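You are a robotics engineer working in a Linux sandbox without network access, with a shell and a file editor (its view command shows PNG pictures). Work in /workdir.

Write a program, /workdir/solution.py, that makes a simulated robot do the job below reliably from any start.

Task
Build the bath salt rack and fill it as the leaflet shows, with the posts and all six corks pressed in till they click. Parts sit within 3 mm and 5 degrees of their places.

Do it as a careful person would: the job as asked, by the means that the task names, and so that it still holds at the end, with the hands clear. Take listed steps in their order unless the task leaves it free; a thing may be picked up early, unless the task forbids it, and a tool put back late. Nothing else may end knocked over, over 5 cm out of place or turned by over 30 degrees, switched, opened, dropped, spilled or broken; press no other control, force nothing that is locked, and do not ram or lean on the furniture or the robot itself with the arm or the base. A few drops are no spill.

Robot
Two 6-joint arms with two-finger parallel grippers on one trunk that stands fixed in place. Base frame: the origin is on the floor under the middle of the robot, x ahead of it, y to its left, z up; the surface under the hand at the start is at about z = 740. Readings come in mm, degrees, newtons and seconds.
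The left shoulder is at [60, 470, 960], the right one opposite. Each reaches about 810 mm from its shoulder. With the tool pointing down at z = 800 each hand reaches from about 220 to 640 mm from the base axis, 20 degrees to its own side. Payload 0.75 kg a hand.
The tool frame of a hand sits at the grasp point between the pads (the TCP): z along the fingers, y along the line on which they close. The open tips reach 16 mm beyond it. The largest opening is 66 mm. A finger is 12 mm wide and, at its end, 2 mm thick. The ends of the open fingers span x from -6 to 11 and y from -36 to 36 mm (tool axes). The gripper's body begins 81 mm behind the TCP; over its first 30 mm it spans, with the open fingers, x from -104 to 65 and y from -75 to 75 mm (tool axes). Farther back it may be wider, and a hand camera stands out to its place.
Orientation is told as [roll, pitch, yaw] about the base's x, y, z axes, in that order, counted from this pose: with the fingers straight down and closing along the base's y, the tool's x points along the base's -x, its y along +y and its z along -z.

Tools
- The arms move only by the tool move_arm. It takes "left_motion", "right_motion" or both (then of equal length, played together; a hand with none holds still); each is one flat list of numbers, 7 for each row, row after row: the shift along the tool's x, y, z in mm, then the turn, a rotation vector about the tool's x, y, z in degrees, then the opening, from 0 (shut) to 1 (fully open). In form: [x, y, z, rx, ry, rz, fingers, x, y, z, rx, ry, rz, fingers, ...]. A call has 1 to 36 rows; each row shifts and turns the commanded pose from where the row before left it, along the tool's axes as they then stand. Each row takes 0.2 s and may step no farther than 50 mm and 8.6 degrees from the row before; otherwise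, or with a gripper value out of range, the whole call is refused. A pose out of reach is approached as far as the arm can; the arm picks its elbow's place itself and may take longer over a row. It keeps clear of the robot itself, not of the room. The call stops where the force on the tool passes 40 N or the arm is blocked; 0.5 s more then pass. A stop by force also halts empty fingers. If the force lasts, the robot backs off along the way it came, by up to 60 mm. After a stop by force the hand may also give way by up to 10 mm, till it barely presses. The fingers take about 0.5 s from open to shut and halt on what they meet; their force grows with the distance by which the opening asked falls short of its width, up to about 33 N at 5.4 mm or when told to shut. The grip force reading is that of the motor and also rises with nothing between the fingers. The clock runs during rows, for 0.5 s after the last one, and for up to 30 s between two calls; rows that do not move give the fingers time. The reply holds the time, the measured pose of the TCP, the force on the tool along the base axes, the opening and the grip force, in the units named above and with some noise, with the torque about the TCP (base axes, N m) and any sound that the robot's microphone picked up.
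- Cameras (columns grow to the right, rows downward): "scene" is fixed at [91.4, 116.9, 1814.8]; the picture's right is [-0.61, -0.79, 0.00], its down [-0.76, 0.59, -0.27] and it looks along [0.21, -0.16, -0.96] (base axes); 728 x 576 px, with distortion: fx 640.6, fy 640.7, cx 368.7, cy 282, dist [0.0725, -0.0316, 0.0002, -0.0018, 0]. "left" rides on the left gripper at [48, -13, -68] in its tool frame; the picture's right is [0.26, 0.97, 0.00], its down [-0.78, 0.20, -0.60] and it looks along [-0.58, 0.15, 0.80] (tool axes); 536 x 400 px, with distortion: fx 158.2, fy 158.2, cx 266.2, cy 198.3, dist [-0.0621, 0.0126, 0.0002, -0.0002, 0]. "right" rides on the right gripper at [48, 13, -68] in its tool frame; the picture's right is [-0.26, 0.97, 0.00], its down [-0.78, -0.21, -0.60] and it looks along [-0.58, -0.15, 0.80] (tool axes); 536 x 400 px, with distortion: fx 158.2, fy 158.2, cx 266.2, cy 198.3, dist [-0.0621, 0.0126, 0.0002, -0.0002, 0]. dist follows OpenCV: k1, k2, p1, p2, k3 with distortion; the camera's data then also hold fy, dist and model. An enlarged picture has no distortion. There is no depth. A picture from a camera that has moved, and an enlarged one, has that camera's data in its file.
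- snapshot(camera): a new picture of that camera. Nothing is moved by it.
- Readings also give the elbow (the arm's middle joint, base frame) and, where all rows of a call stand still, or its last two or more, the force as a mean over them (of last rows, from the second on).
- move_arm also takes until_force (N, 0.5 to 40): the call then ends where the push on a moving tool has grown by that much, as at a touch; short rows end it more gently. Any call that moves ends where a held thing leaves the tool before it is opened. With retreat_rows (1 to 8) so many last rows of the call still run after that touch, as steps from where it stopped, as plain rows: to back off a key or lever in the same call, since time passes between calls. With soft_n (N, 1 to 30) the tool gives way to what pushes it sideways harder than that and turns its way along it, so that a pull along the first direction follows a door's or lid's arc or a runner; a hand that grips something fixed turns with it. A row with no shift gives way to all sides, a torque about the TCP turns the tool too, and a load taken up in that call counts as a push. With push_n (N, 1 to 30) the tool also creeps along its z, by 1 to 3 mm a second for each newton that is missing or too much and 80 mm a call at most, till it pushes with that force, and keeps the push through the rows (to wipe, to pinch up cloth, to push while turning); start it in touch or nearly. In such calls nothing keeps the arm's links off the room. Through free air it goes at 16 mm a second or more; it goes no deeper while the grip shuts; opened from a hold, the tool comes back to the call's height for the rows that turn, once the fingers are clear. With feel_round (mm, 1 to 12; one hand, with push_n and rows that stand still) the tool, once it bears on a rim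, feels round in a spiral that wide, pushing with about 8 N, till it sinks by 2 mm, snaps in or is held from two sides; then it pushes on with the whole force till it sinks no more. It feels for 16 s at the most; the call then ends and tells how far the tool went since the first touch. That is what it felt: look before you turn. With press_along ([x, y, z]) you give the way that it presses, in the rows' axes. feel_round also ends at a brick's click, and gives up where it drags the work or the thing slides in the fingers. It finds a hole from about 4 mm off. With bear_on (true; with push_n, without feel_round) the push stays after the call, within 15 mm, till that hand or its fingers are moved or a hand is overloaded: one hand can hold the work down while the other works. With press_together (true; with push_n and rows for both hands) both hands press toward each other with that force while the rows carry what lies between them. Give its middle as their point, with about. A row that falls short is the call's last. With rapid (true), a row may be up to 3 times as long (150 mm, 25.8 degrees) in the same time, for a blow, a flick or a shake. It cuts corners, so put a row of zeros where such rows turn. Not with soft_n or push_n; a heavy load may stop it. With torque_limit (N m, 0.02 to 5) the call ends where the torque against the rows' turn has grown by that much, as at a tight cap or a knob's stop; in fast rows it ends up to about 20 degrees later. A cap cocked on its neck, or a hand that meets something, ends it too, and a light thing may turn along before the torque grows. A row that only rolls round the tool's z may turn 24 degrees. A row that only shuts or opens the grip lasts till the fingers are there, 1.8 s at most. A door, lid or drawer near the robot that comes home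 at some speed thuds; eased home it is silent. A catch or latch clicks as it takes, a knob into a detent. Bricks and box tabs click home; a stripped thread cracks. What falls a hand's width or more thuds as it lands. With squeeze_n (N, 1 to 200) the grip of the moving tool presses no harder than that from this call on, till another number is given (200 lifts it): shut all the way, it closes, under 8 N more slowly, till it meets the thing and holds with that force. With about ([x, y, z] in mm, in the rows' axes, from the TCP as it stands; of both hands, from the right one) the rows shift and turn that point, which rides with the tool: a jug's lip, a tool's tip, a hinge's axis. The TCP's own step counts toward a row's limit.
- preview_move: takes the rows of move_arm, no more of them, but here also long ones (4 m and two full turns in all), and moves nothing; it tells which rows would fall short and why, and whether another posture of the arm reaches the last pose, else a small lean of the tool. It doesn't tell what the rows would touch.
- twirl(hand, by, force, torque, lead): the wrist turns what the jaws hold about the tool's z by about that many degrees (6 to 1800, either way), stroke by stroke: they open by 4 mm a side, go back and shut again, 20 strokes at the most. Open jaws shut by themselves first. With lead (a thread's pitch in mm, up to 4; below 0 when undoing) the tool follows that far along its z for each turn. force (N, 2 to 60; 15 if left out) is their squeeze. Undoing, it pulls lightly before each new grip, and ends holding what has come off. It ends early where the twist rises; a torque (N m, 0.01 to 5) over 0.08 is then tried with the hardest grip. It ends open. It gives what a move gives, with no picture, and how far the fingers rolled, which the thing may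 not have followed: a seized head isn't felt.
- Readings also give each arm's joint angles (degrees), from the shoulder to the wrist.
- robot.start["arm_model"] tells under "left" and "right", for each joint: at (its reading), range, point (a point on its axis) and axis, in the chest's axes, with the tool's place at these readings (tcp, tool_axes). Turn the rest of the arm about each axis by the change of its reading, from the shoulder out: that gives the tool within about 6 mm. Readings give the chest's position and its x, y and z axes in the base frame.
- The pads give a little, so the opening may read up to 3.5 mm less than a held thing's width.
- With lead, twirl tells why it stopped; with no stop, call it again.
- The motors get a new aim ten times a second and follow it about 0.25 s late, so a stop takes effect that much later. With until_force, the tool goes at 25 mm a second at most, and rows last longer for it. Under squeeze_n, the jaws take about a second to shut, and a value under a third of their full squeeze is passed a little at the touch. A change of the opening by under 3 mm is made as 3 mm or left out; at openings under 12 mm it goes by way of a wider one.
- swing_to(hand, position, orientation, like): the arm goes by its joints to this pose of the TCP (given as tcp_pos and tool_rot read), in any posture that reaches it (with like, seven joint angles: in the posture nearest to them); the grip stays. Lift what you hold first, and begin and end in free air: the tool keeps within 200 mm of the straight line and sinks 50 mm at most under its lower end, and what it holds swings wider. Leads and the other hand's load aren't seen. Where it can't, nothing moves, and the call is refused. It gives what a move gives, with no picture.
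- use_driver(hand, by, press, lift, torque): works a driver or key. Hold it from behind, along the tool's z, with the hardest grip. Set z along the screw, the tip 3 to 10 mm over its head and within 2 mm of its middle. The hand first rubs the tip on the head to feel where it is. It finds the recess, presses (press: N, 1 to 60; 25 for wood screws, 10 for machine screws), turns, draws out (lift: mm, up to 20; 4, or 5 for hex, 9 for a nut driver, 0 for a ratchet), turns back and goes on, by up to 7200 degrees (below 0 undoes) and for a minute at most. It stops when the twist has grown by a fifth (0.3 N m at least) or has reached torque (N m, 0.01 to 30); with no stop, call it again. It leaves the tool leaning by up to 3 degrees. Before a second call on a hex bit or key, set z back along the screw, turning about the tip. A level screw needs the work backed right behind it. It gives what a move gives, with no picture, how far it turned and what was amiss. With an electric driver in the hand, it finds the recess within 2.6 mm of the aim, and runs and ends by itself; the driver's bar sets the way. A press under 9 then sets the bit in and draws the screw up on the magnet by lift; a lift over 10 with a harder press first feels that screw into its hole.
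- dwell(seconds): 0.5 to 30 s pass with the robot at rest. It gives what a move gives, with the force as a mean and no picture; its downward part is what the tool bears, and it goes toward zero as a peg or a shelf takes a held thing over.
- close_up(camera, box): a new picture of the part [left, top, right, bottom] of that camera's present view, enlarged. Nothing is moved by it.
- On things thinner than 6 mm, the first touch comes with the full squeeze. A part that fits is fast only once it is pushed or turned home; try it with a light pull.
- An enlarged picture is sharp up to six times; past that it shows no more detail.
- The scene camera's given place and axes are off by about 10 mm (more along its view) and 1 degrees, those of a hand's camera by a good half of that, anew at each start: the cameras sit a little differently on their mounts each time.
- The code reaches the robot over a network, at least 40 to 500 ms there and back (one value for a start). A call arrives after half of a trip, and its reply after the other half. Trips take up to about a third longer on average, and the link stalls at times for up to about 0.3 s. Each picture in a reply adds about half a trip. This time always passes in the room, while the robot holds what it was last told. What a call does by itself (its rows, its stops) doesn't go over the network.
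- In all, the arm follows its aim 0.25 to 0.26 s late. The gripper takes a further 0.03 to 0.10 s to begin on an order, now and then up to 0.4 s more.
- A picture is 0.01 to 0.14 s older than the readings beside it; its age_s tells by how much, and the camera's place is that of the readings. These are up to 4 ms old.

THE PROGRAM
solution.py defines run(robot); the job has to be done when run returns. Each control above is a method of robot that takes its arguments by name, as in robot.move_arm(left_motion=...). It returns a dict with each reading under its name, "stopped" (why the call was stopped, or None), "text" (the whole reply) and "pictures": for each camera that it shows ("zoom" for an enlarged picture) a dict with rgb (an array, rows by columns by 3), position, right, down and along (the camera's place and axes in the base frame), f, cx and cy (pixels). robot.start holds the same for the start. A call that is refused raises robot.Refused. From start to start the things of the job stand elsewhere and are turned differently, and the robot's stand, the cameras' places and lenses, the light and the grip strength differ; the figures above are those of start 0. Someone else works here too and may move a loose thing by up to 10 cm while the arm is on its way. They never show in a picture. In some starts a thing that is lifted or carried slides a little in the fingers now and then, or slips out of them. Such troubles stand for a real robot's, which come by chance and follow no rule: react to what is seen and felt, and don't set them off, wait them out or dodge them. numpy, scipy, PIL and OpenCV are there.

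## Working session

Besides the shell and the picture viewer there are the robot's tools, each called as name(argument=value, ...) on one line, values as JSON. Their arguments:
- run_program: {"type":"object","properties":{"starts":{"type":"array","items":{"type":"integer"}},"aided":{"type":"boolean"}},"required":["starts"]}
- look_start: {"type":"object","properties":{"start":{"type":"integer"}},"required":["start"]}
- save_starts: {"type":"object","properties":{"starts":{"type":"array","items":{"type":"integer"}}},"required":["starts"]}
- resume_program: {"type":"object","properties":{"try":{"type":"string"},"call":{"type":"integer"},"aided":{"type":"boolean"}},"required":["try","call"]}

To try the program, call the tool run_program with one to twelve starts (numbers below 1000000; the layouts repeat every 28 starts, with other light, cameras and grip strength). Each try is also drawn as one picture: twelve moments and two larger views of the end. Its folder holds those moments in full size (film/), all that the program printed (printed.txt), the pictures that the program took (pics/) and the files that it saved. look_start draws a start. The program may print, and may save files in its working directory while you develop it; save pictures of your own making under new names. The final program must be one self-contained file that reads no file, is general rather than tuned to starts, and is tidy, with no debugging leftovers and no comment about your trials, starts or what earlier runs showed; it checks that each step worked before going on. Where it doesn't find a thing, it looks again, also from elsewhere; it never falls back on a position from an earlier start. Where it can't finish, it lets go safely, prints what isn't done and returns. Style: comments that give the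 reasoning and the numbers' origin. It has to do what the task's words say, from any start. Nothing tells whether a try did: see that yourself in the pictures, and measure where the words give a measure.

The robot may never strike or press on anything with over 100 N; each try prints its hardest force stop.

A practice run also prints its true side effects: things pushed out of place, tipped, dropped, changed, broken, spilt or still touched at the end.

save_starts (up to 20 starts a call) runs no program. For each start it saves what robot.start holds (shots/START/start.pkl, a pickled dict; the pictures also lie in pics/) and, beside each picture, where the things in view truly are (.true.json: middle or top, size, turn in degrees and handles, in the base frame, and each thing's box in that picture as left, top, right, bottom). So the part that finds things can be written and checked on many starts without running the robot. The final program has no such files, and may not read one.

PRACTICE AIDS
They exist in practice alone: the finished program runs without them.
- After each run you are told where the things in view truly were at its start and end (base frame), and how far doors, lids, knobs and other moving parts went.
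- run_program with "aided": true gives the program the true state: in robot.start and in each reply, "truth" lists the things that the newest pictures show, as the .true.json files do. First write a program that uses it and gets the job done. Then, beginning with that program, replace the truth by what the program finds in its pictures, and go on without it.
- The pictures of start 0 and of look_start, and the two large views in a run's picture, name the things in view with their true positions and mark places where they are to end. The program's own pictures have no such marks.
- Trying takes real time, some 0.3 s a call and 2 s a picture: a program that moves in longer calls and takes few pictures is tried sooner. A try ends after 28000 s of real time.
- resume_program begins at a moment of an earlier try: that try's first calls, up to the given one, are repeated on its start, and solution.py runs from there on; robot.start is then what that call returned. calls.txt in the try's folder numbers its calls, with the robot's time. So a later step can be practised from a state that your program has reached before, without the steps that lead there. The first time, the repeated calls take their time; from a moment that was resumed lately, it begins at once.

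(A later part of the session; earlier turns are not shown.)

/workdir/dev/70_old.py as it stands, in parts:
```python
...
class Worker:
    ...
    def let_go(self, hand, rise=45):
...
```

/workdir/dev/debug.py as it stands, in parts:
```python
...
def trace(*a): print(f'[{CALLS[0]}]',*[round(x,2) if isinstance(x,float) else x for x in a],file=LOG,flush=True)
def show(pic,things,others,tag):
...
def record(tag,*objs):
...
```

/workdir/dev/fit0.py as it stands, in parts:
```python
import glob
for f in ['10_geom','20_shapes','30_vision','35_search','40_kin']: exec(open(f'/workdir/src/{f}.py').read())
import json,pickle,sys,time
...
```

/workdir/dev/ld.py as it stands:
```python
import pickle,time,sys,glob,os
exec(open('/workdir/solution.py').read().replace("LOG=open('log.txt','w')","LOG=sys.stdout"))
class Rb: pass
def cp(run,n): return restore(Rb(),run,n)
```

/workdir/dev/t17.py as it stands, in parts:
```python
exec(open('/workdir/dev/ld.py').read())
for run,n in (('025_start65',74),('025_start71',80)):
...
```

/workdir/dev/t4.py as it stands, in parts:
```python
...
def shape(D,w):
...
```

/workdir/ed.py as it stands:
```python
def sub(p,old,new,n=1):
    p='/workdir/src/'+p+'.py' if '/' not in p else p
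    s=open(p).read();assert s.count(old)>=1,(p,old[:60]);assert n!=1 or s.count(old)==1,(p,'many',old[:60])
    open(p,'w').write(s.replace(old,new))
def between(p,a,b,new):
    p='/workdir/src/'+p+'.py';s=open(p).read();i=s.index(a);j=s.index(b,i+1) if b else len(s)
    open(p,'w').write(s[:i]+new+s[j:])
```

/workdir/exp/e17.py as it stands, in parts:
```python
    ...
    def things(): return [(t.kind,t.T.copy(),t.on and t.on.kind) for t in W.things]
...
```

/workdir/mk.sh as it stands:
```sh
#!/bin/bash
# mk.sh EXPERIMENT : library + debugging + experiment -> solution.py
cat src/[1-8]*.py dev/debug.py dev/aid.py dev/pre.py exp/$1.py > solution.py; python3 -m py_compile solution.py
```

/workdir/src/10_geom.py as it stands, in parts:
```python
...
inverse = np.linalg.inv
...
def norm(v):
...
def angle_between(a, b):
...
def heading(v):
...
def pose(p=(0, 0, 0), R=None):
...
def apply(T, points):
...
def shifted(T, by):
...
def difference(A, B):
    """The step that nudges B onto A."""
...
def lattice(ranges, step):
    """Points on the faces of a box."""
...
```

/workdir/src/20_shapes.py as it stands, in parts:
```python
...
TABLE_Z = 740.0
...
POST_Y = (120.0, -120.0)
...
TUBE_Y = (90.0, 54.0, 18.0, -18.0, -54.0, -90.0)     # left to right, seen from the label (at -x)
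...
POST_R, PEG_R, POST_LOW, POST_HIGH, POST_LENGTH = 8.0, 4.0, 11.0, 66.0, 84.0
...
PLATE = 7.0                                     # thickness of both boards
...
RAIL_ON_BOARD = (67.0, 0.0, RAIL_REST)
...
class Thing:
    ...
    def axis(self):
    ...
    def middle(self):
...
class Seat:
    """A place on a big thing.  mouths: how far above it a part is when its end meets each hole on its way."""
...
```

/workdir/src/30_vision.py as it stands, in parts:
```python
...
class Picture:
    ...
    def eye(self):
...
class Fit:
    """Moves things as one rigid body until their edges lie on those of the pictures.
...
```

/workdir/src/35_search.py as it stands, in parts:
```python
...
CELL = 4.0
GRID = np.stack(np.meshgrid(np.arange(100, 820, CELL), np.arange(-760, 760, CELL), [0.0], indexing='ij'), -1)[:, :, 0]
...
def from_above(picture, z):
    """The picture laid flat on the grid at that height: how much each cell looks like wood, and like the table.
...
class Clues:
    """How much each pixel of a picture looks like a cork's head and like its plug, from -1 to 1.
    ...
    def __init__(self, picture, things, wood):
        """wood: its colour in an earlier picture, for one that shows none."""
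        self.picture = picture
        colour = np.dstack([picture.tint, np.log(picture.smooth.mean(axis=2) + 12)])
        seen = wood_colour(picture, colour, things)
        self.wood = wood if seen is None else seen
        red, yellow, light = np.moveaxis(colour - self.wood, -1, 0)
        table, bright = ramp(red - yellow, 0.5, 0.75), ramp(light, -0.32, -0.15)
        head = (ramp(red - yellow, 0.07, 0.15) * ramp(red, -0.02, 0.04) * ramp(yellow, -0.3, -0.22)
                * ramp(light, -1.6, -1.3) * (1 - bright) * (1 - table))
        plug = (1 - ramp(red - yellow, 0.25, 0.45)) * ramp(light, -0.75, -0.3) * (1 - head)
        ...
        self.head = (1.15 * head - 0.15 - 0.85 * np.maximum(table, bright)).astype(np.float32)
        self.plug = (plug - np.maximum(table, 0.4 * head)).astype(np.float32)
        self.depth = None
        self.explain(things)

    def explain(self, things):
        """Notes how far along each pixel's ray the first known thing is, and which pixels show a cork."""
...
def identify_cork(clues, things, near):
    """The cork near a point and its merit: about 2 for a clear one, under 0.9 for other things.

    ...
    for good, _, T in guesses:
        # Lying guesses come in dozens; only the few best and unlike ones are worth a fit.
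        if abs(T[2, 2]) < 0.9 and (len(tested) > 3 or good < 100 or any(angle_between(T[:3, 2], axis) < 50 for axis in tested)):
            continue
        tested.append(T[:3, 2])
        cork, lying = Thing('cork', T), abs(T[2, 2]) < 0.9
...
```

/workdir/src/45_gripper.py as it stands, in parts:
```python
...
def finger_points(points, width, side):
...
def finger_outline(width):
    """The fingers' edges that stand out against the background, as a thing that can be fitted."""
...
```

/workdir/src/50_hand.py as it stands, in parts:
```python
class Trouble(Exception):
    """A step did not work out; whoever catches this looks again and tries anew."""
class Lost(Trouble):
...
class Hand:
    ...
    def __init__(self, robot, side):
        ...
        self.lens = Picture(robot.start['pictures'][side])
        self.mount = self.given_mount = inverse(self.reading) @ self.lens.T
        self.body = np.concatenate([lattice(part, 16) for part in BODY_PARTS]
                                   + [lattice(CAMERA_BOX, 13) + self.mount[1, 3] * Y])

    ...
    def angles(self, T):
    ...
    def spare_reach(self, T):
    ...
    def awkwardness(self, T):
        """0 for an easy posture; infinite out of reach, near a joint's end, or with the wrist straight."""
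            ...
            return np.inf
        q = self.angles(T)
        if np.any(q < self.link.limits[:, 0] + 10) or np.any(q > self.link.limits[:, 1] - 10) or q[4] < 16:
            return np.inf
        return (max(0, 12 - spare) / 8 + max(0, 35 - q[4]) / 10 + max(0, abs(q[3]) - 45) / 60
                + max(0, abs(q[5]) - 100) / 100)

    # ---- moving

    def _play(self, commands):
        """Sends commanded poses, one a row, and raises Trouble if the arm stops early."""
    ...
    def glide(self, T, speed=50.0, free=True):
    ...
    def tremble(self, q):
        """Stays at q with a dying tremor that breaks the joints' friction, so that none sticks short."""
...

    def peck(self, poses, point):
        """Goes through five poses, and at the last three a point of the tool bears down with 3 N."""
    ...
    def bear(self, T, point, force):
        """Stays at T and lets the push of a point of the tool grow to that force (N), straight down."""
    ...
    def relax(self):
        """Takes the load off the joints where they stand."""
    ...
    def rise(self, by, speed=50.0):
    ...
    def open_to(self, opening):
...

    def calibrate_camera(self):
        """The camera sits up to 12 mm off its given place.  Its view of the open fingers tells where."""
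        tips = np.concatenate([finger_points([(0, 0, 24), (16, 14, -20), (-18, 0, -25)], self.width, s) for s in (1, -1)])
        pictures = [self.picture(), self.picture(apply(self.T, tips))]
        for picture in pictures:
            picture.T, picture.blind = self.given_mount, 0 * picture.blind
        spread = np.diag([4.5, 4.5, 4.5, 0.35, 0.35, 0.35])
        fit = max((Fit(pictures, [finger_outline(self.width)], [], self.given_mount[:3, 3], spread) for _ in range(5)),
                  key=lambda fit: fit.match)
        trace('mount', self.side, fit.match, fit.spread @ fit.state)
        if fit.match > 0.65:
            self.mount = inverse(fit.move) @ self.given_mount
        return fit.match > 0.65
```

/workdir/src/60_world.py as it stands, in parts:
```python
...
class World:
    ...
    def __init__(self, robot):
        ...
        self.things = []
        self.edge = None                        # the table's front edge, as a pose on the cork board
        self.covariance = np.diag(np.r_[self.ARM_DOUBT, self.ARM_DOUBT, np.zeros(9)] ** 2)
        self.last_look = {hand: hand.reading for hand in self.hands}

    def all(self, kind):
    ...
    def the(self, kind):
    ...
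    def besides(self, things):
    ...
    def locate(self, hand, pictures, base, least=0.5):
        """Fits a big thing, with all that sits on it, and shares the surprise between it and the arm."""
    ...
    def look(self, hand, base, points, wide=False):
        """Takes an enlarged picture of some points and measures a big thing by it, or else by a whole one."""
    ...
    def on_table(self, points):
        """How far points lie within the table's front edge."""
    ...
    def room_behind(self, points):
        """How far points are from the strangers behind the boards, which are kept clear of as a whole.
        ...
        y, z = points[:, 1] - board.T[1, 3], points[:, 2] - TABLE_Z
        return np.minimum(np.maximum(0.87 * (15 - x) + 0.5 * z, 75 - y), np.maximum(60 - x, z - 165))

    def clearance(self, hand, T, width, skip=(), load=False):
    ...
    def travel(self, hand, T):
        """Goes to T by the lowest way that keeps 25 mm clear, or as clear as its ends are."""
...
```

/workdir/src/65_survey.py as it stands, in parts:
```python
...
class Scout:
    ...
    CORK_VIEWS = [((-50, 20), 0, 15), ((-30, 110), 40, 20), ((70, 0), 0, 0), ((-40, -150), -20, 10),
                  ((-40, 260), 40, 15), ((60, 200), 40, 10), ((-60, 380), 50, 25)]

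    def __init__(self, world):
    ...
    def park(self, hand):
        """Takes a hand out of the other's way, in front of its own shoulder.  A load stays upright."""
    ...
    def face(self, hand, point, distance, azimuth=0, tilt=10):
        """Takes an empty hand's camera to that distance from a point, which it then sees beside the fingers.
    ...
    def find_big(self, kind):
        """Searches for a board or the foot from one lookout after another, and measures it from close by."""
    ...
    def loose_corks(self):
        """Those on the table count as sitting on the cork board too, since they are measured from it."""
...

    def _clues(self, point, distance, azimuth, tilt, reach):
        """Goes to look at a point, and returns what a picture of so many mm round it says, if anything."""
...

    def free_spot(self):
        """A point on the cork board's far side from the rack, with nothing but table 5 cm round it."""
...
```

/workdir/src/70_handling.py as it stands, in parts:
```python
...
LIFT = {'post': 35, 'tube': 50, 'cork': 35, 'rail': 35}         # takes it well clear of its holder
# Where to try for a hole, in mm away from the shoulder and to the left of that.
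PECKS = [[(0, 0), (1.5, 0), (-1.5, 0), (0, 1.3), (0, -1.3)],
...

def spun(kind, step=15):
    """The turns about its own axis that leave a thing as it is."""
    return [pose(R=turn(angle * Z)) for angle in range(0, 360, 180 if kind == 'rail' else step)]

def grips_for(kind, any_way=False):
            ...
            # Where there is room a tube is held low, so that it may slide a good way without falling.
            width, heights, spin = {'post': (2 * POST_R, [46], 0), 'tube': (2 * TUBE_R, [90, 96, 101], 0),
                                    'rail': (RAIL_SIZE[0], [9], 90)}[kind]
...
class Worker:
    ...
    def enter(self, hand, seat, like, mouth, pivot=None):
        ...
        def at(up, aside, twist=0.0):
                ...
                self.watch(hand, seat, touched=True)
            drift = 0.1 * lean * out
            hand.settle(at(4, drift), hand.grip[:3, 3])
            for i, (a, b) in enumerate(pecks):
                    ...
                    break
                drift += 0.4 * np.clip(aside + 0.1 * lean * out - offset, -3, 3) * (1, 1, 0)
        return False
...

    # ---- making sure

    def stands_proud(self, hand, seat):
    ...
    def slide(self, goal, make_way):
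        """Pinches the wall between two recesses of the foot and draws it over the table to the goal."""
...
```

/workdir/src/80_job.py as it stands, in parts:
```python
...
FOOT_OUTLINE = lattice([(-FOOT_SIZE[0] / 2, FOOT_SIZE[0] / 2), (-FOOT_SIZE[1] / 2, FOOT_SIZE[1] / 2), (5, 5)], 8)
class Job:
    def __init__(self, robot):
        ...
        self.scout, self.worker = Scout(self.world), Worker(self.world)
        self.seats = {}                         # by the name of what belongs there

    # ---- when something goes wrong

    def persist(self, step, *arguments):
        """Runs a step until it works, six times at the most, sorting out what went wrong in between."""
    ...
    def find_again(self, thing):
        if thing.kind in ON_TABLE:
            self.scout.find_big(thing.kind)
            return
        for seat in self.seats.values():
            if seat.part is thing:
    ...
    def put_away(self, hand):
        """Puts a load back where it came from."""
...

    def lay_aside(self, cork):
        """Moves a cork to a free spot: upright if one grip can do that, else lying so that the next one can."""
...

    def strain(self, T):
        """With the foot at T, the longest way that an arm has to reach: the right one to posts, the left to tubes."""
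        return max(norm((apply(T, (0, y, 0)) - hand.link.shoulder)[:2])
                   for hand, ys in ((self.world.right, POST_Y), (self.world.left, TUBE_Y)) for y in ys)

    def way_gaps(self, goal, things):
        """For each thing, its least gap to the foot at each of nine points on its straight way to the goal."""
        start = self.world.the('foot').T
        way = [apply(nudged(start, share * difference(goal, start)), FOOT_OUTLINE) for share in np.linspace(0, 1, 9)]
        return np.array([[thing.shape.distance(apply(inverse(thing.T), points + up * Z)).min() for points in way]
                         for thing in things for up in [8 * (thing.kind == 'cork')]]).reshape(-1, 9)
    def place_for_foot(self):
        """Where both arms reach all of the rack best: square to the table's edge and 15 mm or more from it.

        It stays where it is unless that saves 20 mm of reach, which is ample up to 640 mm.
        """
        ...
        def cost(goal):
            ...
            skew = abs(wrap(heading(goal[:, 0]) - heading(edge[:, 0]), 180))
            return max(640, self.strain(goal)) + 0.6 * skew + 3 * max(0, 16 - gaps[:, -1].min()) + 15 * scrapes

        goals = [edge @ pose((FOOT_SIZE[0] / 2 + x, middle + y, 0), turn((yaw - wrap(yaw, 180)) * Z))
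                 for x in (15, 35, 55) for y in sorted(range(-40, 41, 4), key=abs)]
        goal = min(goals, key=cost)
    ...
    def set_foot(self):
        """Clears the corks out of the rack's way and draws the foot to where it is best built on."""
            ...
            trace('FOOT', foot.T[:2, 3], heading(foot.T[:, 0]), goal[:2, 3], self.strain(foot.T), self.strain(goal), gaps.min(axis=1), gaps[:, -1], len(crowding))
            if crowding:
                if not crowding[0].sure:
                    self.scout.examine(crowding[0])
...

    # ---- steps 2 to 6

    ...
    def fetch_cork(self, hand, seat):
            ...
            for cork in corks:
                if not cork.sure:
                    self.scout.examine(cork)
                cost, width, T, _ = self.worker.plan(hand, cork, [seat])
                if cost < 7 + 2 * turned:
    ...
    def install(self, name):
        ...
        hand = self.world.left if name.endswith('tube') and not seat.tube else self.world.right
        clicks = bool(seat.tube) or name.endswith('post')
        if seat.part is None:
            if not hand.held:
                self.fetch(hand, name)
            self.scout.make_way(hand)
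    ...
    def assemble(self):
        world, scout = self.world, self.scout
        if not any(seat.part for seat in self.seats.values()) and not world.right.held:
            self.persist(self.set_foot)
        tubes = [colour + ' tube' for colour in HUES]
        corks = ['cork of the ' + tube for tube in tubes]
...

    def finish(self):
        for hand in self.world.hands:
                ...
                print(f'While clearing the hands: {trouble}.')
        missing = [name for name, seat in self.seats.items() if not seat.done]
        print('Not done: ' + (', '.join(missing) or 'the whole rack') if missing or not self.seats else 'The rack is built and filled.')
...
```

```bash
cd /workdir && cat > /tmp/e1.py <<'EOF'
import sys; sys.path.insert(0,'/workdir')
from ed import *
between('50_hand','    def calibrate_camera(self):',None,'''    def calibrate_camera(self):
        """The camera may sit 2 cm off its given place, most along its view.  The open fingers tell where it is."""
        tips = np.concatenate([finger_points([(0, 0, 24), (16, 14, -20), (-18, 0, -25)], self.width, s) for s in (1, -1)])
        pictures = [self.picture(), self.picture(apply(self.T, tips))]
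        for picture in pictures:
            picture.T, picture.blind = self.given_mount, 0 * picture.blind
        spread = np.kron(np.eye(2), self.given_mount[:3, :3]) * [5, 5, 10, 0.35, 0.35, 0.35]
        # The fingers' inner edges make a false fit that reaches 0.8, so the search is run many times.
        fit = max((Fit(pictures, [finger_outline(self.width)], [], self.given_mount[:3, 3], spread) for _ in range(16)),
                  key=lambda fit: fit.match)
        trace('mount', self.side, fit.match, fit.spread @ fit.state)
        if fit.match > self.mount_match:
            self.mount, self.mount_match = inverse(fit.move) @ self.given_mount, fit.match
        return self.mount_match > 0.83


''')
sub('50_hand',"""        self.mount = self.given_mount = inverse(self.reading) @ self.lens.T
""","""        self.mount = self.given_mount = inverse(self.reading) @ self.lens.T
        self.mount_match = 0.6                  # a fit of the camera's place has to beat this
""")
between('50_hand',"        q = self.angles(T)\n        if np.any(q < self.link","    # ---- moving",'''        q = self.angles(T)
        leeway = np.minimum(q - self.link.limits[:, 0], self.link.limits[:, 1] - q)
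        if np.any(leeway < (10, 4, 10, 10, 10, 10)) or q[4] < 16:
            return np.inf
        # A nearly straight arm is hard to aim in height.
        return (max(0, 12 - spare) / 8 + max(0, 40 - spare) / 45 + max(0, 10 - leeway[1]) / 6
                + max(0, 35 - q[4]) / 10 + max(0, abs(q[3]) - 45) / 60 + max(0, abs(q[5]) - 100) / 100)

''')
between('50_hand',"        q = self.angles(T)\n        for i in range(5):","    def peck(",'''        q, held_up = self.angles(T), 0
        for i in range(5):
            miss = apply(T, points) - apply(self.T, points)
            trace('    settle', miss.ravel(), difference(T, self.T)[3:], self.trim)
            if np.linalg.norm(miss * (1, 1, 0.7), axis=-1).max() < within:
                return
            # In free air the hand stops up to a centimetre too high now and then, but not time after time.
            held_up = (held_up + 1) * (np.min(miss[..., 2]) < -3.5)
            if held_up > 2 or (i and np.min(miss[..., 2]) < -15):
                self.trim = trim
                self.relax()
                raise Trouble(f'the {self.side} hand rests on something')
            self.tremble(q)
            self.trim += 0.5 * np.clip(q - self.q, -1, 1)
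        trace('    settle', (apply(T, points) - apply(self.T, points)).ravel(), 'gave up')

''')
sub('70_handling',"'post': (2 * POST_R, [46], 0)","'post': (2 * POST_R, [46, 57], 0)")
between('70_handling',"# Where to try for a hole","\n\ndef spun",'''# Where to try for a hole, in mm away from the shoulder and to the left of that.  A leaning end
# finds it from the near side more easily than from the far one.
PECKS = [[(0, 0), (-2, 0), (-1, 1.6), (-1, -1.6), (1.8, 0)],
         [(-0.5, 0), (-3.3, 0), (-2, 2.5), (-2, -2.5), (2.8, 0), (1.2, -2.2), (1.2, 2.2)]]
''')
sub('70_handling',"            drift = 0.1 * lean * out\n","            drift = np.zeros(3)\n")
sub('70_handling',"np.clip(aside + 0.1 * lean * out - offset, -3, 3)","np.clip(aside - offset, -3, 3)")
between('80_job',"    def strain(self, T):","    def way_gaps",'''    def strain(self, T):
        """With the foot at T, the longest way that an arm has to reach: the right one to posts, the left to tubes.

        Posts are held lower, which costs 15 mm.  Past 700 mm the arm nears its end, and each mm counts thrice.
        """
        way = max(norm((apply(T, (0, y, 0)) - hand.link.shoulder)[:2]) + more
                  for hand, ys, more in ((self.world.right, POST_Y, 15), (self.world.left, TUBE_Y, 0)) for y in ys)
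        return way + 2 * max(0, way - 700)

''')
sub('80_job','''square to the table's edge and 15 mm or more from it.''','''square to the table's edge and a little way in from it.''')
sub('80_job',"""            return max(640, self.strain(goal)) + 0.6 * skew + 3 * max(0, 16 - gaps[:, -1].min()) + 15 * scrapes
""","""            gap, rim = gaps[:, -1].min(), world.on_table(apply(goal, FOOT_OUTLINE)).min()
            return (max(650, self.strain(goal)) + 0.6 * skew + 3 * max(0, 16 - gap) + 6 * max(0, 10 - gap)
                    + max(0, 15 - rim) + 15 * scrapes)
""")
sub('80_job',"for x in (15, 35, 55)","for x in (8, 15, 35, 55)")
sub('80_job',"ample up to 640 mm","ample up to 650 mm")
EOF
python3 /tmp/e1.py && ./mk.sh full && tail -c 400 src/50_hand.py | cat -A | tail -4; python3 dev/t13.py 2>&1 | cut -c1-200; python3 dev/t17.py | grep -v "inf inf" | grep right | cut -c1-120
```

```text
            self.mount, self.mount_match = inverse(fit.move) @ self.given_mount, fit.match$
        return self.mount_match > 0.83$
$
$
0 6 cb [ 409.  -311.2] 1 tb [404.3 298. ] 1 foot [472.  -2.] -4 -> [316.8 -12.2] 813 646 [41.2 36.3] [36.6 46.6]
1 6 cb [ 370. -355.] 0 tb [354.7 252. ] 1 foot [421. -59.] -1 -> [283.  -47.5] 747 647 [31.4 48.9] [43.5 35.8]
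2 6 cb [ 370. -405.] 0 tb [354. 171.] -2 foot [ 366. -118.] -1 -> [ 283. -105.] 830 704 [22.4 25.8] [36.  15.1]
3 6 cb [ 370. -305.] 0 tb [363.  274.5] 3 foot [376. -10.] -1 -> [283.  -15.2] 676 631 [30.4 20.5] [25.7 22.8]
4 6 cb [ 420. -305.] 0 tb [413. 299.] -1 foot [446.  -1.] 7 -> [333. -19.] 732 648 [36.3 33.4] [22.  56.7]
5 6 cb [ 470. -405.] 0 tb [454.3 175. ] -3 foot [ 513. -114.] 5 -> [376. -99.] 1048 792 [24.2 19.5] [42.  13.9]
6 5 cb [ 368. -413.] 0 tb [350. 209.] 0 foot [370. -94.] -25 -> [281. -70.] 702 668 [51.2 37.2] [79. 17.]
7 6 cb [ 413.1 -311.5] -3 tb [418.3 306.8] -1 foot [446.  -8.] -4 -> [340.9 -26.4] 754 648 [40.2 50.5] [16.9 71.5]
8 6 cb [ 520. -355.] 0 tb [513. 245.] 1 foot [549. -40.] 2 -> [426. -35.] 929 699 [49.8 22.9] [56.  16.3]
9 6 cb [ 455.  -205.2] 1 tb [458.7 393.8] 1 foot [468.  80.] 7 -> [356.1  72.6] 973 819 [17.6 48.7] [15.4 57.4]
10 6 cb [ 470. -355.] 0 tb [446.3 217. ] 0 foot [496. -62.] -1 -> [383. -61.] 876 700 [28.4 16.4] [30. 16.]
11 6 cb [ 520. -305.] 0 tb [520. 285.] 0 foot [537.  -9.] 9 -> [433. -22.] 862 695 [27.7 27.7] [19. 45.]
12 6 cb [ 520. -255.] 0 tb [520. 335.] 0 foot [554.  38.] -4 -> [426.  24.] 1057 789 [26.7 32.7] [15. 49.]
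13 6 cb [ 370. -355.] 0 tb [370. 235.] 0 foot [379. -47.] 19 -> [283. -48.] 696 648 [38.8 14.8] [43. 21.]
14 6 cb [ 420. -355.] 0 tb [406.  236.5] 1 foot [401. -52.] 45 -> [333.  -43.2] 735 662 [50.5 36.7] [47.8 16.1]
15 6 cb [ 470. -205.] 0 tb [453.  405.5] 1 foot [442.  98.] -25 -> [376.   72.2] 1055 846 [35.2 41.9] [13.2 69.6]
16 6 cb [ 470. -405.] 0 tb [470. 185.] 0 foot [ 449. -114.] -9 -> [376. -90.] 911 768 [22.7 32.7] [51. 13.]
17 6 cb [ 470. -255.] 0 tb [458. 317.] 0 foot [483.  32.] 4 -> [376.  23.] 887 714 [20.7 20.7] [14. 32.]
18 6 cb [ 470. -255.] 0 tb [458.3 326.5] -2 foot [503.  36.] -1 -> [376.   23.8] 949 716 [26.4 26.1] [14.7 42.2]
19 5 cb [ 420. -355.] 0 tb [393.  221.8] 2 foot [471. -65.] -2 -> [333.  -58.6] 839 676 [24.8 25. ] [32.4 15.2]
20 6 cb [ 520. -305.] 0 tb [501.7 282.5] 0 foot [520. -19.] 27 -> [433.  -23.2] 875 693 [19.  36.5] [17.8 43.8]
21 6 cb [ 520. -355.] 0 tb [514.3 240.5] 2 foot [536. -59.] -12 -> [426.  -41.2] 904 712 [27.  32.8] [49.8 16.3]
22 6 cb [ 470. -355.] 0 tb [459.5 237. ] -1 foot [492. -68.] 2 -> [383. -43.] 892 684 [21.8 40.6] [48.  18.6]
23 6 cb [ 370. -405.] 0 tb [360. 172.] 0 foot [ 385. -111.] 0 -> [ 283.  -104.5] 837 703 [30. 21.] [36.5 14.5]
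24 6 cb [ 520. -355.] 0 tb [520. 218.] 0 foot [540. -60.] 0 -> [426.  -60.5] 952 761 [31. 16.] [30.5 16.5]
25 6 cb [ 520. -355.] 0 tb [508.3 235. ] 3 foot [544. -52.] -10 -> [426. -48.] 908 728 [34.4 21.3] [43.  16.1]
26 6 cb [ 370. -255.] 0 tb [364.7 349.5] -2 foot [355.  49.] 37 -> [355.  49.] 669 669 [43.5 43.9] [43.5 43.9]
27 6 cb [ 470. -305.] 0 tb [456.3 272.5] -3 foot [475. -23.] 4 -> [383.  -24.2] 758 668 [15.7 28.5] [16.7 36.4]
right 20 0.0 inf spare -67.5 -69.6 q5 71 gap 28.8
right 15 0.0 inf spare -85.0 -87.3 q5 77 gap 29.0
right 25 0.1 inf spare -50.5 -52.3 q5 66 gap 28.7
right 10 0.0 inf spare -102.9 -105.3 q5 82 gap 29.3
right 30 0.2 inf spare -34.1 -35.6 q5 60 gap 28.7
right 20 0.0 inf spare -68.1 -70.7 q5 72 gap 39.8
right 5 0.0 inf spare -120.9 -123.4 q5 87 gap 29.6
right 35 0.3 inf spare -18.6 -19.7 q5 54 gap 28.7
right 15 0.0 inf spare -85.7 -88.5 q5 78 gap 40.0
right 25 0.1 inf spare -51.0 -53.3 q5 67 gap 39.7
right 0 0.0 inf spare -133.6 -136.0 q5 92 gap 30.0
right 40 0.5 inf spare -4.1 -4.7 q5 42 gap 28.8
right 10 0.0 inf spare -103.6 -106.5 q5 83 gap 40.0
right 30 0.2 inf spare -34.5 -36.5 q5 61 gap 39.7
right 45 0.7 inf spare 9.1 9.2 q5 29 gap 29.0
right 5 0.0 inf spare -121.6 -124.5 q5 88 gap 40.0
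right 35 0.3 inf spare -18.8 -20.4 q5 55 gap 39.7
right 50 0.8 2.9 spare 20.9 21.7 q5 19 gap 28.8
right 0 0.0 inf spare -134.3 -137.2 q5 93 gap 40.0
right 40 0.5 inf spare -4.1 -5.2 q5 43 gap 39.8
right 55 1.0 3.1 spare 31.1 32.7 q5 10 gap 20.8
right 45 0.6 2.7 spare 9.3 8.8 q5 30 gap 40.0
right 60 1.1 3.5 spare 39.6 42.1 q5 5 gap 13.0
right 50 0.8 2.6 spare 21.4 21.6 q5 20 gap 39.4
right 65 1.4 3.9 spare 46.1 49.5 q5 9 gap 5.7
right 55 1.0 2.7 spare 31.9 32.9 q5 11 gap 31.3
right 70 1.5 inf spare 50.6 55.0 q5 16 gap 0.5
right 60 1.1 3.2 spare 40.7 42.5 q5 5 gap 23.2
right 75 1.7 inf spare 53.0 58.4 q5 23 gap -1.4
right 65 1.4 3.6 spare 47.5 50.3 q5 8 gap 15.2
right 70 1.5 3.9 spare 52.4 56.1 q5 15 gap 7.5
right 75 1.7 4.1 spare 55.1 59.9 q5 23 gap 0.3
right 20 0.0 inf spare -75.4 -77.5 q5 72 gap 28.8
right 15 0.0 inf spare -92.9 -95.2 q5 77 gap 29.0
right 25 0.0 inf spare -58.4 -60.2 q5 66 gap 28.7
right 10 0.0 inf spare -110.8 -113.2 q5 82 gap 29.3
right 30 0.2 inf spare -42.0 -43.5 q5 61 gap 28.7
right 20 0.0 inf spare -76.0 -78.6 q5 73 gap 39.8
right 5 0.0 inf spare -128.8 -131.3 q5 88 gap 29.6
right 35 0.3 inf spare -26.5 -27.6 q5 55 gap 28.7
right 15 0.0 inf spare -93.6 -96.4 q5 78 gap 40.0
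right 25 0.0 inf spare -58.9 -61.3 q5 67 gap 39.7
right 0 0.0 inf spare -141.5 -143.9 q5 92 gap 30.0
right 40 0.5 inf spare -12.1 -12.6 q5 49 gap 28.8
right 10 0.0 inf spare -111.5 -114.4 q5 83 gap 40.0
right 30 0.2 inf spare -42.4 -44.5 q5 62 gap 39.7
right 45 0.6 inf spare 1.2 1.2 q5 33 gap 29.0
right 5 0.0 inf spare -129.5 -132.4 q5 88 gap 40.0
right 35 0.3 inf spare -26.7 -28.4 q5 56 gap 39.7
right 50 0.8 inf spare 13.0 13.7 q5 22 gap 28.8
right 0 0.0 inf spare -142.2 -145.1 q5 93 gap 40.0
right 40 0.5 inf spare -12.1 -13.2 q5 50 gap 39.8
right 55 1.0 3.6 spare 23.2 24.7 q5 13 gap 20.8
right 45 0.6 inf spare 1.4 0.8 q5 34 gap 40.0
right 60 1.1 inf spare 31.6 34.0 q5 6 gap 13.0
right 50 0.8 3.0 spare 13.4 13.6 q5 23 gap 39.4
right 65 1.4 inf spare 38.2 41.5 q5 8 gap 5.7
right 55 1.0 3.3 spare 23.9 24.9 q5 14 gap 31.2
right 70 1.5 inf spare 42.7 47.0 q5 15 gap 0.4
right 60 1.1 inf spare 32.7 34.5 q5 7 gap 23.2
right 75 1.7 inf spare 45.1 50.3 q5 22 gap -1.4
right 65 1.4 3.9 spare 39.5 42.2 q5 8 gap 15.2
right 70 1.5 5.7 spare 44.4 48.1 q5 14 gap 7.5
right 75 1.7 inf spare 47.1 51.8 q5 22 gap 0.3
```

```bash
cd /workdir && cat > /tmp/e2.py <<'EOF'
import sys; sys.path.insert(0,'/workdir')
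from ed import *
sub('35_search','''        if abs(T[2, 2]) < 0.9 and (len(tested) > 3 or good < 100 or any(angle_between(T[:3, 2], axis) < 50 for axis in tested)):
            continue
''','''        alike = [angle_between(T[:3, 2], axis) for axis in tested if abs(axis[2] - T[2, 2]) < 0.1]
        if abs(T[2, 2]) < 0.9 and (len(alike) > 2 or good < 100 or min(alike, default=90) < 50):
            continue
''')
sub('35_search',"only the few best and unlike ones are worth a fit.","only the few best and unlike ones of each tilt are worth a fit.")
sub('65_survey','''                  ((-40, 260), 40, 15), ((60, 200), 40, 10), ((-60, 380), 50, 25)]
''','''                  ((-40, 260), 40, 15), ((60, 200), 40, 10), ((-60, 380), 50, 25), ((-20, -300), -20, 10),
                  ((170, 0), 0, 10), ((170, -150), 0, 10)]
''')
between('65_survey',"    def _clues(self","    def free_spot",'''    def _add_view(self, views, point, distance, azimuth, tilt, reach):
        """Goes to look at a point on the cork board, and adds what a picture of so many mm round it says."""
        world, hand, board = self.world, self.world.right, self.world.the('cork board')
        if self.face(hand, board.at(*point), distance, azimuth, tilt):
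            try:
                picture = world.look(hand, board, board.at(*point) + lattice([(-reach, reach)] * 2 + [(0, 0)], 1e3))[-1]
                views.append(Clues(picture, world.things, self.wood))
                self.wood = views[-1].wood
            except Lost:
                pass
        for view in views:
            view.follow(board)

    def find_corks(self):
        """Forgets the loose corks and searches for them anew, view by view, until all six are known."""
        world, board, views, mistaken = self.world, self.world.the('cork board'), [], []
        world.things = world.besides(self.loose_corks())
        for (x, y), azimuth, tilt in self.CORK_VIEWS:
            self._add_view(views, (x, y, 10), 330, azimuth, tilt, 170)
            tried = []
            while len(views) > 1 and len(world.all('cork')) < 6 and len(tried) < 16:
                # Only the last views search among the strangers behind the board.
                blobs = [(size, near) for view in views for size, near in view.blobs()
                         if size > 2.5 and all(norm(near - old) > 9 for old in tried + mistaken) and near[2] < TABLE_Z + 70
                         and world.on_table(near) > -8 and (world.room_behind(near[None])[0] > 5 or x > 100)]
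                if not blobs:
                    break
                tried.append(max(blobs, key=lambda blob: blob[0])[1])
                merit, cork = identify_cork(views, world.things, tried[-1])
                if merit < 1.0 or world.on_table(cork.middle) < -3:
                    continue
                trace('CORK', merit, cork.middle, angle_between(cork.axis, Z), heading(cork.axis))
                behind = world.room_behind(cork.middle[None])[0] < 40
                cork.on, cork.sure = board, merit > 1.7 and cork.axis[2] > 0.995 and not behind
                world.things.append(cork)
                if (merit < 1.5 or behind) and not self.examine(cork):
                    mistaken.append(tried[-1])
                for view in views:
                    view.follow(board)
                    view.explain(world.all('cork'))
            if len(world.all('cork')) == 6:
                break
        for view in views: show(view.picture, world.all('cork'), world.besides(world.all('cork')), 'corks')

    def examine(self, cork):
        """Makes sure from close by how a cork lies.  If it isn't there, it is forgotten."""
        world, board = self.world, self.world.the('cork board')
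        if world.room_behind(cork.middle[None])[0] < 40:
            self.look_behind(cork)
        near, views = apply(inverse(board.T), cork.middle), []
        world.things.remove(cork)
        for azimuth, distance in ((-25, 190), (35, 190), (0, 260), (20, 300)):
            if len(views) < 2:
                self._add_view(views, near, distance, azimuth, 15, 75)
        record('examine', self, views, board.at(*near))
        merit, found = identify_cork(views, world.things, board.at(*near)) if views else (0, None)
        trace('EXAMINED', merit, found and (found.middle, angle_between(found.axis, Z), heading(found.axis)))
        if merit > 1.0:
            cork.T, cork.sure = found.T, True
            world.things.append(cork)
            show(views[-1].picture, [cork], world.besides([cork]), 'examined')
        return merit > 1.0

    def look_behind(self, cork):
        """Maps the bare table round a cork that lies near the strangers, so that the hand may go there."""
        world, hand = self.world, self.world.right
        if self.face(hand, cork.middle, 330, 0, 0):
            picture = hand.picture()
            if world.locate(hand, [picture], cork.on):
                bare = (from_above(picture, TABLE_Z)[1] > 0.9) | (np.linalg.norm((GRID - cork.middle)[..., :2], axis=-1) < 28)
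                world.note_bare(bare)
                show(picture, [cork], [], 'behind')

''')
sub('35_search','''        self.depth = None
        self.explain(things)
''','''        self.depth, self.anchor = None, None
        self.explain(things)

    def follow(self, board):
        """Keeps the picture's pose true to the board, whose place gets better known with every look."""
        if self.anchor is None:
            self.anchor = inverse(board.T) @ self.picture.T
        self.picture.T = board.T @ self.anchor
''')
sub('60_world','''        self.edge = None                        # the table's front edge, as a pose on the cork board
''','''        self.edge = None                        # the table's front edge, as a pose on the cork board
        self.bare = np.zeros(GRID.shape[:2], bool)      # where the table behind the boards was seen bare
        self.elbow_room = None                  # for each cell, how far off a stranger may then stand
''')
sub('60_world','''        return np.minimum(np.maximum(0.87 * (15 - x) + 0.5 * z, 75 - y), np.maximum(60 - x, z - 165))
''','''        room = np.minimum(np.maximum(0.87 * (15 - x) + 0.5 * z, 75 - y), np.maximum(60 - x, z - 165))
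        if self.elbow_room is None:
            return room
        cells = np.clip(np.rint((points - GRID[0, 0])[:, :2] / CELL).astype(int), 0, np.array(self.bare.shape) - 1)
        return np.maximum(room, self.elbow_room[cells[:, 0], cells[:, 1]])

    def note_bare(self, bare):
        self.bare, self.elbow_room = self.bare | bare, None
        free = self.bare | (self.room_behind(GRID.reshape(-1, 3) + TABLE_Z * Z) > 0).reshape(bare.shape)
        self.elbow_room = np.where(free, CELL * cv2.distanceTransform(free.astype(np.uint8), cv2.DIST_L2, 5) - 8, -np.inf)
''')
# --- job
sub('80_job','''        self.seats = {}                         # by the name of what belongs there
''','''        self.seats = {}                         # by the name of what belongs there
        self.foot_is_set = False
''')
sub('80_job','''            self.scout.find_big(thing.kind)
            return
''','''            self.foot_is_set &= thing.kind != 'foot'
            self.scout.find_big(thing.kind)
            return
''')
between('80_job',"            if crowding:\n","    # ---- steps 2 to 6",'''            if not crowding and goal is foot.T:
                break
            if world.right.held:
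                self.put_away(world.right)
            elif not crowding:
                self.worker.slide(goal, self.scout.make_way)
                if passed_over:
                    passed_over = []
                    self.scout.find_corks()
            elif not crowding[0].sure:
                self.make_sure_of(crowding[0])
            elif not self.lay_aside(crowding[0]):
                passed_over.append(crowding[0])
        self.foot_is_set = True

''')
sub('80_job','''    def lay_aside(self, cork):''','''    def make_sure_of(self, cork):
        if not cork.sure and not self.scout.examine(cork):
            raise Lost(cork)

    def lay_aside(self, cork):''')
sub('80_job','''                if not cork.sure:
                    self.scout.examine(cork)
                cost''','''                self.make_sure_of(cork)
                cost''')
sub('80_job','''        clicks = bool(seat.tube) or name.endswith('post')
''','''        clicks = bool(seat.tube) or name.endswith('post')
        if not self.foot_is_set and self.seats['rail'].part is None:
            self.set_foot()
''')
sub('80_job','''        if not any(seat.part for seat in self.seats.values()) and not world.right.held:
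            self.persist(self.set_foot)
''','''        if not self.foot_is_set:
            self.persist(self.set_foot)
''')
between('80_job',"    def finish(self):","        missing =",'''    def let_go(self, hand):
        """Frees a hand of its load, which goes back where it came from or else onto that board's bare plate."""
        for _ in range(2):
            try:
                return self.put_away(hand) if hand.held else None
            except Trouble as trouble:
                print(f'While putting a part back: {trouble}.')
        if hand.held:
            board = self.world.the('tube board' if hand.held.kind == 'tube' else 'cork board')
            self.worker.set_down(hand, Seat(board, pose({'tube': (0, 40, PLATE), 'rail': RAIL_ON_BOARD}.get(hand.held.kind, (27, -110, PLATE)))))

    def finish(self):
        for hand in self.world.hands:
            try:
                self.let_go(hand)
                self.scout.park(hand)
            except Trouble as trouble:
                print(f'While clearing the hands: {trouble}.')
''')
sub('70_handling','''    # ---- making sure
''','''    def set_down(self, hand, seat):
        """Lowers the load onto a flat seat without looking, and lets go."""
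        poses = [seat.T @ R @ inverse(hand.grip) for R in spun(hand.held.kind, 5)]
        T = min(poses, key=lambda T: (hand.awkwardness(T), -hand.spare_reach(T)))
        self.world.travel(hand, shifted(T, 50 * Z))
        hand.glide(T, 25, free=False)
        hand.bear(T, hand.grip[:3, 3], 2)
        hand.held = None
        hand.open_to(hand.span + 8)
        hand.rise(60)

    # ---- making sure
''')
EOF
python3 /tmp/e2.py && ./mk.sh full && cat exp/full.py dev/pre.py && python3 dev/t16.py runs/025_start58/rec/0390_examine.pkl 2>&1 | tail -12
```

```text
def body(robot): _run(robot)
import traceback
_run=run
def run(robot):
    try: body(Spy(robot))
    except Exception as e:
        trace(traceback.format_exc());print('ended',repr(e)[:80])
[0]     guess 73.16 -0.7 405.24 1124.0 0.38 141.76 0.94
[0]     guess 88.76 -0.29 440.14 1280.0 0.73 173.88 1.43
[0]     guess 90.86 179.37 327.7 1304.0 0.47 165.31 0.96
[0]     guess 64.02 -59.28 162.0 1260.0 0.19 146.57 0.42
[0]     guess 88.36 132.67 77.65 1264.0 0.13 145.55 0.25
[0]     guess 66.83 64.71 156.67 1228.0 0.14 146.52 0.34
[0]     guess 2.06 134.43 67.43 1312.0 0.25 124.95 0.43
[0]     guess 176.76 -35.02 12.05 1212.0 0.17 168.37 0.26
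runs/025_start58/rec/0390_examine.pkl 1.4340580456131202 [ 401.3 -361.2  759.4] [ 400.6 -361.1  759.8]
```

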